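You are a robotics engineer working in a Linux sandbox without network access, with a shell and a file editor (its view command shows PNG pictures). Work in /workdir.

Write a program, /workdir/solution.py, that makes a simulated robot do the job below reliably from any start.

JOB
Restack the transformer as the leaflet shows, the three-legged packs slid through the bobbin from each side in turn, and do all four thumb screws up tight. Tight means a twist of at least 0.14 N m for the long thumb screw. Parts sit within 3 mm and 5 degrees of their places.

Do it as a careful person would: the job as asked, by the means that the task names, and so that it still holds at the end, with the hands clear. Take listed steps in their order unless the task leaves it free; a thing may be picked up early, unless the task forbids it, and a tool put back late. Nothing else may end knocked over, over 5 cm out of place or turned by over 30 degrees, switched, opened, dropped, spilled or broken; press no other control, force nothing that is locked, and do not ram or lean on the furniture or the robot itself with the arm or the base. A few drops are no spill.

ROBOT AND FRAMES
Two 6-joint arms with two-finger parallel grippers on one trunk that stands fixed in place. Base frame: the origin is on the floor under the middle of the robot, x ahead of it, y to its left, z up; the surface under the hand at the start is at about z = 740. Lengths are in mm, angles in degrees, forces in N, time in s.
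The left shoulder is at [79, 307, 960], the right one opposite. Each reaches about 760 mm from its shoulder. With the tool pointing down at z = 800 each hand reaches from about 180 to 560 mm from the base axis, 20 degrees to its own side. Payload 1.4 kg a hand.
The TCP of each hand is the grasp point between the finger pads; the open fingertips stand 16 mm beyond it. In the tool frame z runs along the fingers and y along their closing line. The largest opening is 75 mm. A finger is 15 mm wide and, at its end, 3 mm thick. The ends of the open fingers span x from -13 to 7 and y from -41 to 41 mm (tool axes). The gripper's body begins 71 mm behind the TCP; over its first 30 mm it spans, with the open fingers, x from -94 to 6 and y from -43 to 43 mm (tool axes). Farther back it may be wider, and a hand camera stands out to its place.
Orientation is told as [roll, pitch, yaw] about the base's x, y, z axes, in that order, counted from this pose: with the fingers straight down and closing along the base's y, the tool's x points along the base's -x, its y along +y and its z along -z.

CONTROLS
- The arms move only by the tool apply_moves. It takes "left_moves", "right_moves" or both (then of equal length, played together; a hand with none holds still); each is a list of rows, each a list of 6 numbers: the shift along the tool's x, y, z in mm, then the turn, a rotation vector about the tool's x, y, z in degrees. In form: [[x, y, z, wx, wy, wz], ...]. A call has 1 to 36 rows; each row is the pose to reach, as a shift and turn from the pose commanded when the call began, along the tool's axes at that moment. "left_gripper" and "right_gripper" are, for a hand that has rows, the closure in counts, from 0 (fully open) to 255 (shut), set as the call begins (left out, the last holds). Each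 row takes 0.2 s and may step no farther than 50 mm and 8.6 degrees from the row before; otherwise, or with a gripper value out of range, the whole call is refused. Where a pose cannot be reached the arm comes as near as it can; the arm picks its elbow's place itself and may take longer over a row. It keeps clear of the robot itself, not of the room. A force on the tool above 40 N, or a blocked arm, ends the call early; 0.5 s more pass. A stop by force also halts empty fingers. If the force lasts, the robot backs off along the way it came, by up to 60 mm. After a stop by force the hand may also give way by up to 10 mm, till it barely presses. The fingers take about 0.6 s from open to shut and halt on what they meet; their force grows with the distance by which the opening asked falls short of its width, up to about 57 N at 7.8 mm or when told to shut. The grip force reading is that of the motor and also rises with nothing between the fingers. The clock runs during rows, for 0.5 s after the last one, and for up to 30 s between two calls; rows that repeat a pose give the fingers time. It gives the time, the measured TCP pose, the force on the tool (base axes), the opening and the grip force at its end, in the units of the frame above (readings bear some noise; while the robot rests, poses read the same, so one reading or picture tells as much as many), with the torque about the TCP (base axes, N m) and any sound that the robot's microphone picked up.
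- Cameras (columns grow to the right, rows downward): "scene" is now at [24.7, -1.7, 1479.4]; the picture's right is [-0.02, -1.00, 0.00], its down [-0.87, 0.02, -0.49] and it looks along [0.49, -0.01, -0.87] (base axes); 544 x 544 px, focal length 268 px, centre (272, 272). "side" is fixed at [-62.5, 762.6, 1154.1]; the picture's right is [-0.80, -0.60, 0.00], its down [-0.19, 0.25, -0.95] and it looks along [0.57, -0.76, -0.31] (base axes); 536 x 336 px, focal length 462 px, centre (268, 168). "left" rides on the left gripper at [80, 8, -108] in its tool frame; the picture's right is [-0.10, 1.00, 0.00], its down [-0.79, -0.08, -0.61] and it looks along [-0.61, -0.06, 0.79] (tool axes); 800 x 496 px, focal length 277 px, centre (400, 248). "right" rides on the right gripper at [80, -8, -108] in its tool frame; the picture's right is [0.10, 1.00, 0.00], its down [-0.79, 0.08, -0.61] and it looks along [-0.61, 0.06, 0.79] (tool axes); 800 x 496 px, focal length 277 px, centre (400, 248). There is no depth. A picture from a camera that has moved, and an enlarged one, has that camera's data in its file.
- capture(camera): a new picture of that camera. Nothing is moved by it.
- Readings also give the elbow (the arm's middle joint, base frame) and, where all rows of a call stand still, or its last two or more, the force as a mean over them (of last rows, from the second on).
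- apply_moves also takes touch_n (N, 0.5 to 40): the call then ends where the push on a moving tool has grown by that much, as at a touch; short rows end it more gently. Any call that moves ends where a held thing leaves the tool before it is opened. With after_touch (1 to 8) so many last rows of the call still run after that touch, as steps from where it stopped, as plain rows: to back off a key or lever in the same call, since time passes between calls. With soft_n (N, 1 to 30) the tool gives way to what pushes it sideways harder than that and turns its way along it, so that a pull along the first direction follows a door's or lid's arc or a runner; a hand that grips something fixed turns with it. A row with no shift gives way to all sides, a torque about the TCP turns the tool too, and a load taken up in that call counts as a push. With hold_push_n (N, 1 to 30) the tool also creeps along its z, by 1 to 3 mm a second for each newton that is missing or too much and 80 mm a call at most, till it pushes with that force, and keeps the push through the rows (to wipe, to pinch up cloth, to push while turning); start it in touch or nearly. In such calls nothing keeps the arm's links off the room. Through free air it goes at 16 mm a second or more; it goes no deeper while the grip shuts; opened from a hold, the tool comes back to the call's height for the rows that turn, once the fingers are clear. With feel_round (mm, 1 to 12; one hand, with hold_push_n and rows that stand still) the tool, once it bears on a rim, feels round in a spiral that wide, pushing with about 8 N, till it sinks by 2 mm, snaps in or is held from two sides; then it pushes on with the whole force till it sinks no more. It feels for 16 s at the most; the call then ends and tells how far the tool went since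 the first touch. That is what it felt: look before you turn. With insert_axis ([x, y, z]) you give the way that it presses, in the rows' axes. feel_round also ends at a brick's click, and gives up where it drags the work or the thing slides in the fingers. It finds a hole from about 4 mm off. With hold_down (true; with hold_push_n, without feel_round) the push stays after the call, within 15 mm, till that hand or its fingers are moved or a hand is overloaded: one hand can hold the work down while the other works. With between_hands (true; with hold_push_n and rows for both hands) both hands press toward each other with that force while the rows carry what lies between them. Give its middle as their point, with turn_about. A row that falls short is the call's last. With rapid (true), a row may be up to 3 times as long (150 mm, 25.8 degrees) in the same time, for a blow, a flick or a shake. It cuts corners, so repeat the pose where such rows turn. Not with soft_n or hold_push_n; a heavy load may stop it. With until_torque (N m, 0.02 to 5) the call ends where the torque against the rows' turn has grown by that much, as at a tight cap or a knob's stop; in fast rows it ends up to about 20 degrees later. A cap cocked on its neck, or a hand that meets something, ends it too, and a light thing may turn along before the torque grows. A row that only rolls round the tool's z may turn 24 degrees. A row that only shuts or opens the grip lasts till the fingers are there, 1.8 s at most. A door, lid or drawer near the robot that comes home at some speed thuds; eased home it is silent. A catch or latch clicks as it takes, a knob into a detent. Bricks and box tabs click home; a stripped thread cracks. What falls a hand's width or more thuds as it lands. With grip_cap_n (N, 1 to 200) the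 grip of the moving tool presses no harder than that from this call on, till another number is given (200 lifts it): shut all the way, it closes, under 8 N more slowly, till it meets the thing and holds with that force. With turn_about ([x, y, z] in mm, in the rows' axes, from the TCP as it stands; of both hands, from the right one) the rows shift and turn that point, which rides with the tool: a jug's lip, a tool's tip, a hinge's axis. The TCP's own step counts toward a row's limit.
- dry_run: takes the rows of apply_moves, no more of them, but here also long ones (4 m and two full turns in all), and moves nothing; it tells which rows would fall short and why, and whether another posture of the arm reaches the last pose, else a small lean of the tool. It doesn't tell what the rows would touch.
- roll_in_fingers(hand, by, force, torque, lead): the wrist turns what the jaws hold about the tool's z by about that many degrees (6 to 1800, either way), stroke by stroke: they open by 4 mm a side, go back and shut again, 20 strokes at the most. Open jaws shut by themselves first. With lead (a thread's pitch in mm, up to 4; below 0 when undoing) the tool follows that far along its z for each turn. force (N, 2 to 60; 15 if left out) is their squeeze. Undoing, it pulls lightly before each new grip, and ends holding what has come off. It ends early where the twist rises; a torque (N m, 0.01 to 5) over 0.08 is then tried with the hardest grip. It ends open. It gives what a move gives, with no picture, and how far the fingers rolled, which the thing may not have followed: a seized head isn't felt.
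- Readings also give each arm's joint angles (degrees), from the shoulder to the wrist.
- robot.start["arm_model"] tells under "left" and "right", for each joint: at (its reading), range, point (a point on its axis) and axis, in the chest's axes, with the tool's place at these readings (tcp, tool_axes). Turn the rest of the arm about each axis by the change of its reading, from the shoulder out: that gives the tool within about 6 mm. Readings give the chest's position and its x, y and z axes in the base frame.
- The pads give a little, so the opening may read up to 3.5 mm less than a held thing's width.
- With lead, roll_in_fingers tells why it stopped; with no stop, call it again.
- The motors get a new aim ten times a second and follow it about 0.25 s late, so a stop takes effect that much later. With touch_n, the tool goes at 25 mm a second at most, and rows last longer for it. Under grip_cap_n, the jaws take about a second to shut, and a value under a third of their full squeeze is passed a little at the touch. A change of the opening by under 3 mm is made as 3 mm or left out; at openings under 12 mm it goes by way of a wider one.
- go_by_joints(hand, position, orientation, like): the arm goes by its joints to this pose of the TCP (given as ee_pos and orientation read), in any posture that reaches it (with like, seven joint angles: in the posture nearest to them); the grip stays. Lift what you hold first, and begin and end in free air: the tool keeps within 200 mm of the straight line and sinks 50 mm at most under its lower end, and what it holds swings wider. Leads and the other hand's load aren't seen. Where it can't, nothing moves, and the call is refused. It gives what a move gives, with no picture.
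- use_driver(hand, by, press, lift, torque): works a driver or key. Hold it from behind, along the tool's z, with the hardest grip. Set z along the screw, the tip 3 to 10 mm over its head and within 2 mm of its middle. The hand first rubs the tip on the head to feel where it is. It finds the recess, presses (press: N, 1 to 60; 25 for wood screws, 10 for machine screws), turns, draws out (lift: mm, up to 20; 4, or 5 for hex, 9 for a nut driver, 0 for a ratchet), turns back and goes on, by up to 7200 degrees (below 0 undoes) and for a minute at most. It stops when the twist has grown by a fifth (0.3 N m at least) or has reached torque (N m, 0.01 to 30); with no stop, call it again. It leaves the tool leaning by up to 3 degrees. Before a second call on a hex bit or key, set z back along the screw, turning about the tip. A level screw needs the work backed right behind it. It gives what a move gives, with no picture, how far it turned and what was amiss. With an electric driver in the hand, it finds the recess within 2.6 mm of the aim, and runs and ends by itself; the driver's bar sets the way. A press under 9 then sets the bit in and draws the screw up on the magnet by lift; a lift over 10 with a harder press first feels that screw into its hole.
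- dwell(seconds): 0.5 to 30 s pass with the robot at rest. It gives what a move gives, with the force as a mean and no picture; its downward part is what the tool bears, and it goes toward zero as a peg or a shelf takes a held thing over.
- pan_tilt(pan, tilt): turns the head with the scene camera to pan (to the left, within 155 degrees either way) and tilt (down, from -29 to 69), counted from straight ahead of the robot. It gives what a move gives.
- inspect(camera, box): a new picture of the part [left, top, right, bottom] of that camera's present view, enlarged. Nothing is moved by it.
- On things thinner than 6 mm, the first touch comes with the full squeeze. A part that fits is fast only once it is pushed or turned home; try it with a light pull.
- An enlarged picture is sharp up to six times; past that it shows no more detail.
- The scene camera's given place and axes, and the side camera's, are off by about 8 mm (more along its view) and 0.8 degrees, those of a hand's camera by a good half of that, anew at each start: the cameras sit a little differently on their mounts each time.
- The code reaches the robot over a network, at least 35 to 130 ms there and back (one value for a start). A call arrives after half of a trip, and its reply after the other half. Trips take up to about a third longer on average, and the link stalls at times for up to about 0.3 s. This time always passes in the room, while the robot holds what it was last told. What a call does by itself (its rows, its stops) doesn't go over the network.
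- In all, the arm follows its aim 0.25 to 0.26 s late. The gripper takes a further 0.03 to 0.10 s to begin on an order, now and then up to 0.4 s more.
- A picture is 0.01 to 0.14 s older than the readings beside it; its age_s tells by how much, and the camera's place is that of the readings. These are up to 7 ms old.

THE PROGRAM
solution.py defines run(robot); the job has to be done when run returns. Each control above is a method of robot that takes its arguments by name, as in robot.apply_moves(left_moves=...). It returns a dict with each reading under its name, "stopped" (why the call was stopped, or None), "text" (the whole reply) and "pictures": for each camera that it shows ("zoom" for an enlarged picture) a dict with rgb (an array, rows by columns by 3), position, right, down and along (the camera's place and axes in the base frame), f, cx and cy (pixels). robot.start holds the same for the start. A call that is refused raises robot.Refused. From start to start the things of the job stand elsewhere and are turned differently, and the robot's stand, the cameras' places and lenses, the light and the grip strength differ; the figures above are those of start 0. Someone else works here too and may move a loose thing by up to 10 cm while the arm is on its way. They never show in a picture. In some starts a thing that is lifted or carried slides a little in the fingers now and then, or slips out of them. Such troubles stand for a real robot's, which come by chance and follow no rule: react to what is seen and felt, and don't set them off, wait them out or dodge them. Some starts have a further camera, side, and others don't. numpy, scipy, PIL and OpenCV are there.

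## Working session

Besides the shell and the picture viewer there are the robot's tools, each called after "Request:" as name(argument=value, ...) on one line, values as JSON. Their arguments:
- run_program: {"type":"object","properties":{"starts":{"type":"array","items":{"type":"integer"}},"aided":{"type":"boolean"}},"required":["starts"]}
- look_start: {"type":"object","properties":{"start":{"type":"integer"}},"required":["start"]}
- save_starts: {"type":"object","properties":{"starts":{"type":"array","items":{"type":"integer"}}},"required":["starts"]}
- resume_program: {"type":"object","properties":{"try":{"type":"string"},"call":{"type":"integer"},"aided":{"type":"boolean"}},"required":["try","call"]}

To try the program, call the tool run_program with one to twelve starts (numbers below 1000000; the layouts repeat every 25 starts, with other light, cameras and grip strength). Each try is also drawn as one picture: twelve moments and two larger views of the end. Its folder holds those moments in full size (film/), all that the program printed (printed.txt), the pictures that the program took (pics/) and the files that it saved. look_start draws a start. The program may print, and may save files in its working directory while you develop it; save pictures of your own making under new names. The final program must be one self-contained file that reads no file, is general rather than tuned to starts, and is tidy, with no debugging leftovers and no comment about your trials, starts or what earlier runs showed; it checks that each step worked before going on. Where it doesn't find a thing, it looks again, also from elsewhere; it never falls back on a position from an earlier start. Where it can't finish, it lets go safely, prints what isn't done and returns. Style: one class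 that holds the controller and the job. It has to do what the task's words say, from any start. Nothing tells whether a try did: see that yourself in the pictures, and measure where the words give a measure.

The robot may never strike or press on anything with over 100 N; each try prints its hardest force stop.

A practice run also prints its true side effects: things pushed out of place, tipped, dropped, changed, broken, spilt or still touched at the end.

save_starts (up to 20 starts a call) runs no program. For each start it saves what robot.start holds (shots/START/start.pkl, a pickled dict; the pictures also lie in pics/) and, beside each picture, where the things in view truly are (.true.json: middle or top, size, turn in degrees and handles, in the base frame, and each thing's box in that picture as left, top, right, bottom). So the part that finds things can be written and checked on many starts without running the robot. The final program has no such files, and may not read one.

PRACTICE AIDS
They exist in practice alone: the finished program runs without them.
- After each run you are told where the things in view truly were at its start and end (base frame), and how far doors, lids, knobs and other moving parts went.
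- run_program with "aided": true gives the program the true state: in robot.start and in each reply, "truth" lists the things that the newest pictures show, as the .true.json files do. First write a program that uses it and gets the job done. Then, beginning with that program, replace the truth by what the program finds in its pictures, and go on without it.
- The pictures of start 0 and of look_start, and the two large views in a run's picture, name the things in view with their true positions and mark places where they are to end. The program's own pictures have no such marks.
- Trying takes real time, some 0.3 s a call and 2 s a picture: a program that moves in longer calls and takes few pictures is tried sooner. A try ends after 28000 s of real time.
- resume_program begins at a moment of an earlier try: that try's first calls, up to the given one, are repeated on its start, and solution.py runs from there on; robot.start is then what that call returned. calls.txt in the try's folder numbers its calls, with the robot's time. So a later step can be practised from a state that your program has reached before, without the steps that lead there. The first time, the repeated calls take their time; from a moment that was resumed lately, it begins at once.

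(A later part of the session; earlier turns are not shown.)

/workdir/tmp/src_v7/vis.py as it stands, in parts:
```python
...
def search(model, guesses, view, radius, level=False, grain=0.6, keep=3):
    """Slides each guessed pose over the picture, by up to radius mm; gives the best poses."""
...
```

```bash
cd /workdir && cat lr.sh lg.sh tr.sh sub.py; ls runs | tr '\n' ' '; python3 - <<'E'
import re,glob
for run in sorted(glob.glob('runs/035_start*'))+sorted(glob.glob('runs/031_start*')):
    L=open(run+'/log.txt').read().split('\n')
    idx=[i for i,l in enumerate(L) if '  lower' in l]
    if not idx: continue
    # groups
    groups=[]
    for i in idx:
        if groups and not any('STEP' in l for l in L[groups[-1][-1]:i]): groups[-1].append(i)
        else: groups.append([i])
    for g in groups:
        i=g[-1]
        sw=[re.search(r'lower (\(.*?\))',L[k]).group(1) for k in g]
        last=L[i].split('lower')[1]
        aft=[l.split('placed bracket')[1] for l in L[i:] if 'placed bracket' in l][:2]
        print(run[5:], L[i][6:11], len(g), len(set(sw)), last[:52], '|', ' > '.join(a[:33] for a in aft))
E
```

```text
#!/bin/bash
# usage: lr.sh RUN from to [pattern] : log lines of a call range, compact
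grep "^\[" /workdir/runs/$1/log.txt | sed 's/np.float64//g; s/array//g' | awk -v a=$2 -v b=$3 '{s=$0; sub(/^[^c]*c */,"",s); n=s+0; if(n>=a&&n<=b){t=$0; sub(/^[^\]]*\] */,"",t); print n, t}}' | sed -E 's/([0-9]\.[0-9])[0-9]+/\1/g; s/  +/ /g; s/\[ /[/g' | grep -E "${4:-.}" | grep -v "^[0-9]* again" | cut -c1-${W:-130}
#!/bin/bash
# usage: lg.sh RUN [grep-pattern] : compact log
grep -v "^ \|Trace\|^<" /workdir/runs/$1/log.txt | sed 's/np.float64//g; s/array//g; s/ cpu *[0-9]*\]/]/; s/  */ /g' | grep -E "${2:-.}" | cut -c1-${W:-170}
#!/bin/bash
# usage: tr.sh BATCH starts... : troubles and ends
b=$1; shift
for s in "$@"; do grep -E "TROUBLE|END|Error|STOP|SOUND|REFUSED" runs/${b}_start$s/log.txt | sed "s/ cpu *[0-9]*//; s/\['.*//; s/\[\]//; s/  */ /g; s/^/$s /" | cut -c1-${W:-120} | uniq -f 6 -c | sed 's/^ *//' | head -${N:-10}; done
def sub(path, a, b):
    s = open('/workdir/src/' + path).read()
    assert s.count(a) == 1, (path, s.count(a), a)
    open('/workdir/src/' + path, 'w').write(s.replace(a, b))
def between_marks(path, a, b, new):
    s = open('/workdir/src/' + path).read()
    i = s.index(a)
    j = s.index(b, i) if b else len(s)
    open('/workdir/src/' + path, 'w').write(s[:i] + new + s[j:])
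002_start0 003_start0 004_start0 004_start2 004_start3 004_start4 005_start0 005_start10 005_start8 006_start0 007_start4 007_start8 008_start25 008_start26 008_start27 008_start28 008_start29 008_start30 008_start31 008_start32 008_start33 008_start34 008_start35 008_start36 009_start0 010_start0 011_start0 012_start0 013_start0 014_start0 014_start1 014_start2 015_start0 015_start1 016_start0 017_start0 018_start0 019_start0 020_start0 021_start0 022_start0 023_start0 024_start0 025_start0 026_start0 027_start0 028_start0 029_start0 030_start0 031_start0 031_start1 031_start10 031_start11 031_start2 031_start3 031_start4 031_start5 031_start6 031_start7 031_start8 031_start9 032_start11 033_start11 034_start11 035_start0 035_start1 035_start10 035_start12 035_start13 035_start3 035_start4 035_start5 035_start6 035_start7 035_start8 035_start9 036_start12 035_start0 c 444 4 1  (0.7, 0) 4.5 0.2 [ 27.7  -21.97  16.15] |  0.43 328 [-0.29  0.4  -0.49] >  0.48 269 [0.91 0.1  0.56]
035_start0 c 507 6 3  (1.5, 1.4) 5.8 2.2 [26.94 23.36 18.2 ] |  0.51 264 [-0.12  0.72 -0.2 ] >  0.52 205 [-0.25  0.69 -0.49]
035_start0 c 558 3 1  (0.7, 0) 7.0 2.3 [-28.47  21.91  18.27] |  0.43 174 [-0.52  0.63 -0.34] >  0.5 224 [ 0.11  0.24 -1.05]
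035_start0 c 625 3 1  (0.7, 0) 8.6 3.1 [-28.79 -22.12  19.12] |  0.4 179 [ 0.19 -0.59 -0.06]
035_start1 c 408 5 2  (2.2, 0) 6.6 3.5 [ 26.51 -22.07  19.47] |  0.44 263 [-0.83  0.04 -0.36] >  0.48 266 [-1.05 -0.97 -0.16]
035_start1 c 462 3 1  (0.7, 0) 7.2 3.8 [26.98 21.79 19.77] |  0.49 276 [-1.11  0.03  1.66] >  0.44 306 [0.1  0.01 0.18]
035_start1 c 556 3 1  (0.7, 0) 8.0 2.7 [-28.38  21.15  18.73] |  0.37 303 [-0.76  0.68  1.11]
035_start12 c 409 5 2  (2.2, 0) 5.6 3.0 [ 26.64 -23.14  18.98] |  0.41 283 [-1.09 -0.46 -0.37] >  0.61 299 [-1.22 -0.66  2.19]
035_start12 c 446 6 3  (1.5, 1.4) 8.2 7.4 [26.39 23.53 23.41] |  0.58 289 [-1.48 -0.71  2.42] >  0.47 213 [-1.87  0.27  2.4 ]
035_start12 c 507 4 1  (0.7, 0) 6.0 1.5 [-28.19  21.94  17.52] |  0.5 186 [-0.97  1.91  2.76] >  0.24 226 [ 0.23 -0.02  0.93]
035_start12 c 538 3 1  (0.7, 0) 7.1 3.3 [-27.73 -21.84  19.33] |  0.22 204 [-3.32 -0.87 -1.34]
035_start3 c 457 6 1  (0.7, 0) 4.7 2.4 [ 27.74 -22.07  18.44] |  0.48 270 [ 0.04 -0.2  -1.36] >  0.56 289 [-0.34 -0.96  0.3 ]
035_start3 c 490 5 1  (0.7, 0) 5.4 1.8 [27.22 22.33 17.82] |  0.5 299 [-0.38 -0.32  1.01] >  0.56 256 [-0.19 -0.42  1.47]
035_start3 c 544 5 1  (0.7, 0) 4.1 1.3 [-28.07  21.74  17.25] |  0.5 236 [-0.37  0.11  1.02] >  0.54 236 [-0.27 -0.36 -0.77]
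035_start3 c 594 2 1  (0.7, 0) 7.5 2.7 [-28.43 -22.15  18.66] |  0.43 162 [-0.5  -0.27 -1.04]
035_start4 c 422 4 1  (0.7, 0) 5.3 2.4 [ 27.43 -21.88  18.42] |  0.55 288 [ 0.16 -1.02 -0.71] >  0.45 292 [-0.65 -0.43  0.03]
035_start4 c 460 4 1  (0.7, 0) 5.2 1.3 [27.12 21.55 17.31] |  0.47 285 [-0.67 -0.4   0.19] >  0.49 240 [-0.51 -0.11  0.7 ]
035_start4 c 508 4 1  (0.7, 0) 4.2 0.4 [-28.05  22.57  16.36] |  0.48 224 [-0.39  0.33 -0.01] >  0.5 219 [-0.1  -0.89 -0.25]
035_start4 c 561 4 1  (0.7, 0) 4.5 0.8 [-27.77 -22.89  16.81] |  0.42 174 [-0.47 -1.27  0.91]
035_start7 c 579 5 2  (2.2, 0) 6.9 5.4 [ 27.16 -23.2   21.35] |  0.46 285 [-0.24 -0.74 -0.9 ] >  0.45 318 [-0.19  0.45  0.13]
035_start7 c 634 6 4  (1.5, -1.4) 10.0 8.5 [27.84 20.36 24.48] |  0.4 326 [-0.15  0.63  0.17] >  0.37 302 [-0.53  0.96 -0.39]
035_start7 c 696 4 1  (0.7, 0) 5.6 3.0 [-28.62  22.23  19.  ] |  0.37 273 [-0.99  0.77  0.  ] >  0.46 226 [-0.17 -0.57 -1.01]
035_start7 c 770 3 1  (0.7, 0) 4.7 -0.5 [-28.64 -21.91  15.51] |  0.5 147 [-0.4  -1.06  0.4 ]
035_start9 c 486 4 1  (0.7, 0) 6.8 2.8 [ 26.46 -22.4   18.8 ] |  0.48 339 [-0.23 -0.24 -0.51] >  0.39 342 [-1.21  0.11 -0.87]
035_start9 c 533 4 1  (0.7, 0) 5.0 1.6 [27.68 21.87 17.64] |  0.38 330 [-0.64  0.12  0.05] >  0.42 263 [-0.38  0.02  0.35]
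035_start9 c 595 3 1  (0.7, 0) 8.2 3.9 [-28.61  21.01  19.9 ] |  0.41 241 [-0.46  0.03  0.36] >  0.44 232 [-0.12 -0.36 -0.17]
035_start9 c 650 3 1  (0.7, 0) 6.1 1.3 [-28.14 -22.99  17.33] |  0.33 162 [-0.61 -0.91  0.84]
031_start0 c 498 9 5  (0.7, 0) 8.2 8.1 [ 30.16 -24.07  24.16] |  0.41 331 [ 0.31 -1.88 -3.81] >  0.43 338 [-0.11 -1.62 -3.17]
031_start0 c 654 10 5  (0, 0) 17.9 18.2 [ 29.62 -22.94  34.19] |  0.46 319 [ 7.48 -0.1   2.49] >  0.44 319 [7.66 0.09 2.58]
031_start11 c 413 4 1  (0.7, 0) 4.2 0.3 [ 28.06 -22.81  16.28] |  0.52 259 [-0.24 -0.07 -0.32]
031_start2 c 470 4 1  (0.7, 0) 6.8 5.6 [ 28.75 -21.62  21.56] |  0.45 279 [-0.26  0.49 -0.77] >  0.43 278 [-0.46  0.49  0.24]
031_start2 c 504 5 1  (0.7, 0) 6.1 3.4 [-27.05  21.25  19.38] |  0.43 262 [-0.56  0.37  0.23] >  0.52 281 [-0.38  0.21  1.06]
031_start2 c 546 4 1  (0.7, 0) 4.4 -0.2 [26.7  21.69 15.79] |  0.49 269 [-0.22  0.07  0.73] >  0.26 236 [-0.48 -0.71 -0.03]
031_start2 c 668 4 1  (0.7, 0) 4.4 0.6 [-27.49 -22.87  16.65] |  0.25 151 [ 0.53 -3.69  1.66]
031_start3 c 578 6 1  (0.7, 0) 4.3 0.9 [ 27.65 -21.37  16.91] |  0.46 264 [-0.74  0.44 -1.93] >  0.48 281 [-0.65 -0.47  0.11]
031_start3 c 609 4 1  (0.7, 0) 8.6 8.1 [-26.59  22.48  24.08] |  0.47 267 [-0.21  0.5  -0.17] >  0.23 290 [-0.59 -0.09 -2.11]
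031_start5 c 447 4 1  (0.7, 0) 6.0 2.9 [ 27.39 -22.79  18.87] |  0.46 338 [-0.43 -0.9  -0.63] >  0.47 206 [-1.11 -1.06  0.46]
031_start5 c 544 4 1  (0.7, 0) 6.9 2.8 [-28.47  21.68  18.83] |  0.53 201 [-1.41 -0.14 -1.36] >  0.48 117 [-0.76 -0.01 -0.93]
```

```bash
cd /workdir && cat t61.py; ./lr.sh 031_start2 466 480 "lower|placed|screw|grip"; python3 t61.py 031_start2 bra 470 680 | awk 'NR==1||$0!=p{print} {p=$0}' | cut -c1-150 | awk '{k=$0; sub(/^[0-9]+ +[a-z]+/,"",k); if(k!=q)print; q=k}' | head -30; tail -n +1 runs/035_start12/calls.txt | sed -n '409,418p' | cut -c1-260
```

```text
import sys,pickle,numpy as np
run=sys.argv[1]; names=sys.argv[2].split(','); a,b=int(sys.argv[3]),int(sys.argv[4])
f=open(f'/workdir/runs/{run}/views.pkl','rb'); last=None
while True:
    try: d=pickle.load(f)
    except EOFError: break
    if a<=d['call']<=b and d['truth']:
        foot=d['foot'] if d['foot'] is not None else np.array(eval(sys.argv[5]))
        s=['%s %d %d %d y%d t%d'%(t['name'][:4],*(np.array(t['centre'])-foot),t.get('yaw') or 0,t.get('tilt') or 0) for t in d['truth'] if any(n in t['name'] for n in names) and (t['centre'][2]>799 or 'all' in names)]
        s=sorted(s)
        if s!=last: print(d['call'],d['tag'],s)
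        last=s
467 lower (0.7, 0) 16.9 12.5 [26.8 -22.3 28.4]
468 lower (0.7, 0) 12.5 9.0 [27.3 -22.7 25.0]
469 lower (0.7, 0) 9.0 6.8 [27.2 -21.9 22.8]
470 lower (0.7, 0) 6.8 5.6 [28.7 -21.6 21.5]
472 placed bracket 0.4 279 [-0.2 0.4 -0.7]
476 screw 0.6 133 [26.3 -19.8 -1.5] [1.7 1.5] centre [27.1 -20.8 31.4] ['long 28 -22 32 y-119 t0']
476 STEP thumb screw right 1.3 [-22.0 -273.9 -12.1 -45.4 75.0 50.9 ] [13. 63. 58. 68. 94. -48.] [30. 43. 115. -50. 61. -5.]
480 look thumb screw 0.7 140 [-2.7 -1.8 -0.3 1.5 -0.8 1.1]
476 left ['clam -1 -24 39 y-91 t0', 'clam 0 24 39 y90 t0']
510 left ['clam 0 -24 39 y-91 t0', 'clam 0 24 39 y90 t0']
531 work ['clam -1 24 39 y90 t0', 'clam 1 -32 38 y-77 t24']
552 left ['clam -1 24 39 y90 t0', 'clam 1 -32 38 y-77 t23']
674 left ['clam -1 24 39 y90 t0', 'clam 1 -32 38 y-76 t23']
409 627.5 s apply_moves
410 627.7 s inspect
411 628.0 s inspect
412 629.8 s apply_moves
413 631.0 s apply_moves
414 631.2 s inspect
415 631.4 s inspect
416 636.4 s apply_moves
417 641.8 s apply_moves
418 642.7 s apply_moves
```

```bash
cd /workdir && cat exp/rel.py; ls runs/035_start12/pics | grep -E "^4(0[89]|1[0-5])"; ./lr.sh 035_start12 404 416 "lower|placed|screw|grip|at "; cat runs/036_start12/printed.txt | tail -8 | cut -c1-250
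```

```text
import numpy as np, cv2
from scipy.spatial.transform import Rotation as Rot
MODE = 'plain'
def run(robot):
    def look(tag):
        r = robot.inspect(camera='left', box=[200, 100, 600, 348])
        r2 = robot.inspect(camera='scene', box=[227, 215, 317, 305])
        print(tag, sorted(set('%s %d %d %d y%d t%d' % (t['name'][:4], *(np.array(t['centre']) - [410, 30, 774]), t.get('yaw') or 0, t.get('tilt') or 0)
              for t in r['truth'] + r2['truth'] if t['centre'][2] > 799 and abs(t['centre'][1] - 0) < 28 and t['centre'][0] < 460)))
    def go(d, n=1, **k):
        R = Rot.from_euler('xyz', S['r']['right_orientation'], degrees=True).as_matrix() @ np.diag([-1., 1, -1])
        S['r'] = r = robot.apply_moves(right_moves=[[*map(float, R.T @ np.array(d) * (i + 1) / n), 0, 0, 0] for i in range(n)], **k)
        print('  ', d, r['right_ee_pos'], r['right_wrist_force'], r['right_opening'], r['stopped'])
    S = {'r': robot.dwell(seconds=0.5)}
    print(S['r']['right_ee_pos'], S['r']['right_orientation'], S['r']['right_wrist_force'])
    look('before')
    if MODE == 'plain':
        go((0, 0, 0), 1, right_gripper=146); look('open')
        go((0, 0, 0), 2); look('later')
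        go((0, 0, 25), 3); look('up')
409_zoom.json
409_zoom.png
412_zoom.json
412_zoom.png
415_zoom.json
415_zoom.png
405 screw 0.5 176 [27.9 -22.1 31.4] [0.4 0.3] centre [28.1 -22.4 64.4] ['long 28 -22 65 y-135 t0']
405 grip [0.5 -0.3 0.0 -0.1 0.3 0.4 ]
406 lower (2.2, 0) 15.5 11.0 [25.4 -23.9 26.9]
407 lower (2.2, 0) 11.0 7.8 [25.3 -22.5 23.8 ]
408 lower (2.2, 0) 7.8 5.6 [26.6 -22.2 21.6 ]
409 lower (2.2, 0) 5.6 3.0 [26.6 -23.1 18.9]
411 placed bracket 0.4 283 [-1.0 -0.4 -0.3]
415 screw 0.5 90 [29.2 -22.8 -1.8] [-0.4 -1.4] centre [28.3 -22.5 31.1] ['long 27 -22 31 y130 t0']
415 STEP thumb screw right 2.8 [-60.8 -239.6 -11.5 23.7 78.9 -28.1] [6. 39. 107. 44. 79. 39.] [36. 30. 126. -43. 66. -10.]
[427.3, 0.7, 863.0] [-6.2, -70.6, 67.6] [0.7, 0.3, 1.3]
before ['clam -2 -24 39 y-90 t0', 'long 26 -22 53 y-135 t1', 'stra -2 -22 28 y90 t0']
   (0, 0, 0) [427.4, 0.6, 863.1] [1.0, 0.2, 0.4] 32.3 None
open ['clam 0 -24 39 y-90 t0', 'long 27 -22 32 y-126 t0', 'stra 0 -22 28 y91 t0']
   (0, 0, 0) [427.3, 0.5, 863.0] [0.0, 0.6, 0.6] 32.3 None
later ['clam 0 -24 39 y-90 t0', 'long 27 -22 32 y-126 t0', 'stra 0 -22 28 y91 t0']
   (0, 0, 25) [429.1, 0.4, 888.0] [-0.5, -0.4, -1.6] 32.3 None
up ['clam 0 -24 39 y-90 t0', 'long 27 -22 32 y-126 t0', 'stra 0 -22 28 y91 t0']
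```

```bash
cd /workdir && cat > exp/rel.py <<'E'
import numpy as np, time
from scipy.spatial.transform import Rotation as Rot
def run(robot):
    f = open('log.txt', 'w')
    rng = np.random.default_rng(1)
    def look():
        r2 = robot.inspect(camera='scene', box=[227, 215, 317, 305])
        out = {}
        for t in r2['truth']:
            p = np.array(t['centre']) - [410, 30, 774]
            if p[2] > 22 and p[1] < -5 and abs(p[0]) < 70 and p[1] > -80 and t['name'][:4] in ('clam', 'stra', 'long'):
                out[t['name'][:4]] = (*p.astype(int).tolist(), int(t.get('yaw') or 0), int(t.get('tilt') or 0))
        return out
    def go(d, n=1, hold=0, **k):
        R = Rot.from_euler('xyz', S['r']['right_orientation'], degrees=True).as_matrix() @ np.diag([-1., 1, -1])
        rows = [[*map(float, R.T @ np.array(d) * (i + 1) / n), 0, 0, 0] for i in range(n)]
        S['r'] = robot.apply_moves(right_moves=rows + rows[-1:] * hold, **k)
        return np.array(S['r']['right_ee_pos'])
    S = {'r': robot.dwell(seconds=0.5)}
    axis = np.array([428.5, 1.0, 863.0])
    t0 = time.time()
    p = np.array(S['r']['right_ee_pos'])
    for i in range(40):
        before = look()
        p2 = go(rng.normal(0, 0.8, 3), 1, 2, right_gripper=146)
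        after = look()
        print(i, (p - axis).round(1), (p2 - p).round(1), before, after, file=f, flush=True)
        if 'clam' not in after or abs(after['clam'][3] + 90) > 12 or time.time() - t0 > 420:
            break
        low = axis - [0, 0, 21]
        p = go(low - p2, 4)
        p = go((low - p) * 1.0, 1)
        go((0, 0, 0), 1, 4, right_gripper=255)
        p = go((0, 0, 22), 5)
        a = rng.uniform(0, 2 * np.pi)
        aim = axis + [2.5 * np.cos(a), 2.5 * np.sin(a), 0]
        p = go((aim - p) * 1.3, 2)
    print(i, before, after)
E
cp exp/rel.py solution.py
```

```text
(no output)
```

Request:
resume_program(try="035_start12", call=411, aided=true)

```text
start 12: the program ran to its end; ended at 648 s after 20 calls; force stops 0; side effects: none; picture: runs/037_start12/film.png
truly, at the start (base frame, mm): wound bobbin middle [282.0, 132.0, 779.0], turned -5.0 degrees; straight core pack middle [315.0, 285.0, 763.0], turned -90.0 degrees; three-legged core pack middle [315.0, -135.0, 763.0], turned -90.0 degrees; straight core pack middle [315.0, -225.0, 763.0], turned -90.0 degrees; three-legged core pack middle [315.0, 195.0, 763.0], turned 90.0 degrees; straight core pack middle [420.0, 285.0, 763.0], turned -90.0 degrees; three-legged core pack middle [420.0, -135.0, 763.0], turned -90.0 degrees; straight core pack middle [420.0, -225.0, 763.0], turned -90.0 degrees; three-legged core pack middle [420.0, 195.0, 763.0], turned 90.0 degrees; clamp bracket middle [540.0, -345.0, 759.0], turned -72.0 degrees; clamp bracket middle [368.0, 322.0, 759.0], turned -89.0 degrees; long thumb screw middle [327.0, -194.0, 758.0], turned -150.0 degrees; long thumb screw middle [480.0, -278.0, 758.0], turned 58.0 degrees; long thumb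 screw middle [549.0, -288.0, 755.0], turned 16.0 degrees; long thumb screw middle [590.0, 2.0, 746.0], turned -24.0 degrees; transformer parts board middle [400.0, 30.0, 766.0], turned -90.0 degrees
truly, at the end (base frame, mm): wound bobbin middle [409.0, 28.0, 791.0], turned 88.0 degrees; straight core pack middle [409.0, 50.0, 794.0], turned 89.0 degrees; three-legged core pack middle [409.0, 22.0, 794.0], turned -91.0 degrees; straight core pack middle [408.0, 6.0, 802.0], turned 88.0 degrees; three-legged core pack middle [409.0, 34.0, 802.0], turned 88.0 degrees; straight core pack middle [409.0, 50.0, 778.0], turned -92.0 degrees; three-legged core pack middle [408.0, 23.0, 778.0], turned -92.0 degrees; straight core pack middle [409.0, 6.0, 786.0], turned -91.0 degrees; three-legged core pack middle [409.0, 34.0, 786.0], turned 89.0 degrees; clamp bracket middle [421.0, -19.0, 802.0], turned -33.0 degrees; clamp bracket middle [408.0, 52.0, 813.0], turned 89.0 degrees; long thumb screw middle [327.0, -190.0, 758.0], turned -157.0 degrees; long thumb screw middle [436.0, 4.0, 812.0], turned -102.0 degrees; long thumb screw middle [550.0, -288.0, 755.0], turned 24.0 degrees; long thumb screw middle [590.0, 2.0, 746.0], turned -24.0 degrees; transformer foot middle [409.0, 28.0, 763.0], turned -92.0 degrees
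2 {'stra': (-1, -24, 28, 89, 0), 'clam': (5, -40, 42, -54, 29), 'long': (26, -23, 53, -126, 1)} {'stra': (-2, -24, 28, 88, 0), 'clam': (11, -49, 28, -33, 34), 'long': (26, -26, 38, -102, 5)}
```

```bash
cd /workdir && cat runs/037_start12/log.txt; cat runs/037_start12/calls.txt | tail -22 | tr '\n' ';' | cut -c1-700; ls runs/037_start12/pics runs/037_start12/film
```

```text
0 [-1.3 -0.7  0. ] [0.3 0.9 0.4] {'stra': (-2, -22, 28, 90, 0), 'clam': (-2, -24, 39, -90, 0), 'long': (26, -22, 53, -135, 1)} {'stra': (0, -22, 28, 90, 0), 'clam': (1, -24, 39, -90, 0), 'long': (27, -22, 32, -124, 0)}
1 [ 2.8 -0.7  0.7] [0.  1.  1.6] {'stra': (0, -23, 28, 90, 0), 'clam': (0, -25, 39, -90, 0), 'long': (28, -22, 52, -124, 0)} {'stra': (0, -23, 28, 90, 0), 'clam': (-1, -27, 39, -90, 7), 'long': (27, -23, 32, -125, 0)}
2 [-1.7  1.2  0.6] [-1.2  1.2  0.2] {'stra': (-1, -24, 28, 89, 0), 'clam': (5, -40, 42, -54, 29), 'long': (26, -23, 53, -126, 1)} {'stra': (-2, -24, 28, 88, 0), 'clam': (11, -49, 28, -33, 34), 'long': (26, -26, 38, -102, 5)}
410 627.7 s inspect;411 628.0 s inspect;412 629.1 s dwell;413 629.3 s inspect;414 630.9 s apply_moves;415 631.1 s inspect;416 632.5 s apply_moves;417 633.4 s apply_moves;418 635.2 s apply_moves;419 636.9 s apply_moves;420 637.9 s apply_moves;421 638.0 s inspect;422 639.5 s apply_moves;423 639.6 s inspect;424 641.1 s apply_moves;425 642.0 s apply_moves;426 643.8 s apply_moves;427 645.5 s apply_moves;428 646.5 s apply_moves;429 646.6 s inspect;430 648.1 s apply_moves;431 648.2 s inspect;
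runs/037_start12/film:
00_628s.png
01_628s.png
02_628s.png
03_628s.png
04_628s.png
05_628s.png
06_648s.png
07_648s.png
08_648s.png
09_648s.png
10_648s.png
11_648s.png

runs/037_start12/pics:
459_zoom.json
459_zoom.png
461_zoom.json
461_zoom.png
463_zoom.json
463_zoom.png
469_zoom.json
469_zoom.png
471_zoom.json
471_zoom.png
477_zoom.json
477_zoom.png
479_zoom.json
479_zoom.png
```

```bash
cd /workdir && cat off.py t62.py t60.py; grep -n "STOP" runs/035_start1/log.txt | cut -c1-330; ls runs/035_start0/*.pkl | xargs -n1 basename | tr '\n' ' '
```

```text
# offline helper: loads the built program's definitions and a saved state
import os,sys
os.chdir('/workdir/tmp')
exec(open('/workdir/dev.py').read())
for _f in ('job','job2','job3'):
    pass
exec(compile(''.join(open(f'/workdir/src/{f}.py').read() for f in ('job','job2','job3','devtail') if os.path.exists(f'/workdir/src/{f}.py')),'jobs','exec'))
_LOG=sys.stdout
def keep(*a,**k): pass
def trace(*a,**k): pass
def state(run,name):
    return restore(None,glob.glob(f'/workdir/runs/{run}/state_*{name}.pkl')[0])
exec(open('/workdir/off.py').read())
import pickle
log=lambda *a:None
def last_state(run):
    job=restore(None,sorted(glob.glob(f'/workdir/runs/{run}/state_*.pkl'))[-1])
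    v=views(run,'look')[-1]
    job.things=[dict(t,kind=KINDS[t['kind']]) for t in v['things']]
    return job
if __name__=='__main__':
  for run in sys.argv[1:]:
    job=last_state(run); step=job.next_step()
    print(run, job.foot_pose()[:3,3].round(), step['poses'][0,:3,3])
    for t in job.things:
        if not t['placed']: print('  ',t['kind']['name'],twist(t['T'],ORIGIN).round(1))
    for t in job.loose(step['kind']):
        picks,widths,costs=grip_options(t['kind'],t['T'],False); world=job.surroundings(without=t)
        for hand in SIDE:
            q=job.joints_for(hand,picks); able=reserve(q)>4
            pc=job.place_costs(hand,step['poses'][:,None]@(inv(t['T'])@picks),step)
            rooms=[min(job.room_at(hand,hand_bulk(min(int(w)+6,75)),shifted(P,d*way_out(P)),world,6) for d in (0,14,34)) for P,w in zip(picks[able],widths[able])]
            print(t['T'][:2,3].round(),hand,'picks',len(picks),'able',able.sum(),'placeable',np.isfinite(pc[:,able]).sum(),'room',np.round(max(rooms,default=-99),1), 'n room', sum(r>1.2 for r in rooms))
exec(open('/workdir/off.py').read())
import time
log=lambda *a:None
job=state('031_start2','p13'); job.errors[:]=0; job.fix={h:ORIGIN for h in SIDE}
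sp=job.foot_pose()@job.scene_pose
job.things=[t for t in job.things if t['placed']]
for fx,fy in [(x,y) for x in (410,510) for y in (-70,30,130)]:
    job.foot_guess=pose(None,[fx,fy,774]); job.scene_pose=inv(job.foot_guess)@sp
    job.things=[t for t in job.things if t['kind'] is not SCREW]
    world=job.surroundings(); out=[]
    for y in (19.5,-19.5):
        o=[]
        for hand in SIDE:
            for yaw,pitch in [(a,b) for a in (90,-90) for b in range(-48,1,8)]:
                T=top_grip(np.array([0,y,-1.]),yaw,pitch); q=job.joints_for(hand,np.array([T,lifted(T,62)]))
                if reserve(q).min()>4:
                    r=job.room_at(hand,hand_bulk(75),T,world,6)
                    if r>1.5:o.append((round(strain(q).sum()+abs(pitch)/40,1),hand,yaw,pitch,round(r,1)))
        out.append((len(o),min(o) if o else None))
    print(fx,fy,out)
    ln=[]
    for step in leaflet_steps()[-4:]:
        s={'kind':SCREW,'T':laid_down(SCREW,turn('y',90),(-100,150),job.board),'placed':False}
        job.things.append(s); t0=time.time()
        a=job.step_aside(s,SCREW['rests'][:1],step)
        ln.append((len(a['poses'])//24,round(a['costs'].min(),1) if len(a['costs']) else None,round(time.time()-t0)))
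        s.update(placed=True,T=pose(None,(*step['poses'][0,:2,3],59)))
    print('   screws',ln,flush=True)
540:[1846 c 484 t 802 cpu 155] STOP stopped in row 3 (right hand): the force on the tool passed its limit at 55 N (the readings are from after the stop); the commanded pose is now the measured one clock: 802.1 | left_ee_pos: [232.8, 517.1, 1003.9] | left_orientation: [-0.5, 3.3, 19.8] | left_wrist_force: [-0.6, 0.1, 0.2] | left_
state_0045_p1.pkl state_0068_p2.pkl state_0087_p3.pkl state_0125_p4.pkl state_0146_p5.pkl state_0191_p6.pkl state_0214_p7.pkl state_0242_p8.pkl state_0262_p9.pkl state_0297_p10.pkl state_0312_p11.pkl state_0339_p12.pkl state_0368_p13.pkl state_0399_p14.pkl state_0450_p15.pkl state_0513_p16.pkl state_0564_p17.pkl state_0631_p18.pkl state_0698_p19.pkl state_0784_p20.pkl state_0873_p21.pkl state_0943_p22.pkl state_0967_p23.pkl state_0991_p24.pkl state_1019_p25.pkl state_1046_p26.pkl views.pkl 
```

```bash
cd /workdir && ./lr.sh 035_start1 466 492 "STEP|ASIDE|board|refit|at pick|grip|STOP|TROUB" | cut -c1-150; sed -n '481,485p' runs/035_start1/calls.txt; cat dev.py | grep -A3 "^def " | grep "^def"; cat t43.py | head -20
```

```text
468 ASIDE thumb screw right 8.0 [79.4 -247.9 -12.4 -72.0 58.3 82.0] [7. 34. 113. 14. 124. 82.] [49. 28. 123. -0. 70. -40.]
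472 board 0.6 326 [-4.0 -0.4 -1.4 0.0 0.5 -0.0]
472 refit thumb screw 0.5 113 [0.4 -1.7 -1.0 -0.2 -0.0 -0.3 ]
474 board 0.6 305 [0. 0.1 -0.4 -0.0 0.0 -0.0]
474 refit thumb screw 0.3 107 [0.4 -1.1 -0.6 -0.5 -0.1 -0.4]
476 STEP thumb screw right 11.1 [80.4 -250.0 -12.4 -74.3 56.2 84.7] [7. 33. 128. -10. 102. -98.] [18. 36. 104. 39. 23. -94.]
479 board 0.5 303 [-2.6 -1.3 -1.0 -0.1 0.0 -0.0]
479 refit thumb screw 0.5 129 [-3.0 0.5 0. 0.1 0.0 -3.4]
483 board 0.3 312 [-2.3 -4.2 -1.3 0.0 -0.0 0.0]
483 refit thumb screw 0.6 117 [-2.2 -4.1 -1.6 5.6 1.2 0.9 ]
484 STOP stopped in row 3 (right hand): the force on the tool passed its limit at 55 N (the readings are from after the stop); the
484 TROUBLE the right arm was stopped: stopped in row 3 (right hand): the force on the tool passed its limit at 55 N (the readings
490 refit thumb screw 0.5 144 [5.8 4.1 0.0 -4.7 -0.8 -0.4]
490 STEP thumb screw right 6.8 [79.4 -248.3 -11.5 -71.3 57.2 83.1] [10. 33. 126. -8. 106. -92.] [27. 14. 149. -46. 59. -19.]
481 798.6 s apply_moves
482 800.1 s apply_moves
483 800.2 s inspect
484 802.1 s apply_moves
485 802.9 s go_by_joints
def load(run):
def show(ims,cols=2,scale=1.0,out='/workdir/tmp/a.png'):
def draw(view,items,img=None,others=(),gain=1.0):
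def ortho(view,T,x,y,res=10,grid=0):
def fit_shape(build,par,free,groups,spread,reaches=(1.2,0.8,0.5,0.3,0.3),others=()):
def views(run,tag=None):
import sys
exec(open('/workdir/dev.py').read())
# usage: run:tag:call[:index] ...   crops round the work
ims=[]
for a in sys.argv[1:]:
    p=a.split(':'); V=[v for v in views(p[0],p[1]) if v['call']==int(p[2])]
    if len(p)>3: V=[V[int(p[3])]]
    for v in V:
        c=np.array([float(x) for x in os.environ.get('C','0,0,35').split(',')]); r=float(os.environ.get('R',70))
        uv,d=project(v,c); h=r*v['f']/d
        M=np.array([[200/h,0,200-uv[0]*200/h],[0,200/h,200-uv[1]*200/h]])
        img=cv2.warpAffine((255*(v['rgb']/255.)**(1/1.4)).astype(np.uint8),M,(400,400),flags=cv2.INTER_CUBIC)
        cv2.putText(img,'%s %s %d'%(p[0][4:],v['tag'],v['call']),(5,20),0,0.55,(255,255,0),2)
        ims.append(img)
show(ims,int(os.environ.get('N',4)))
```

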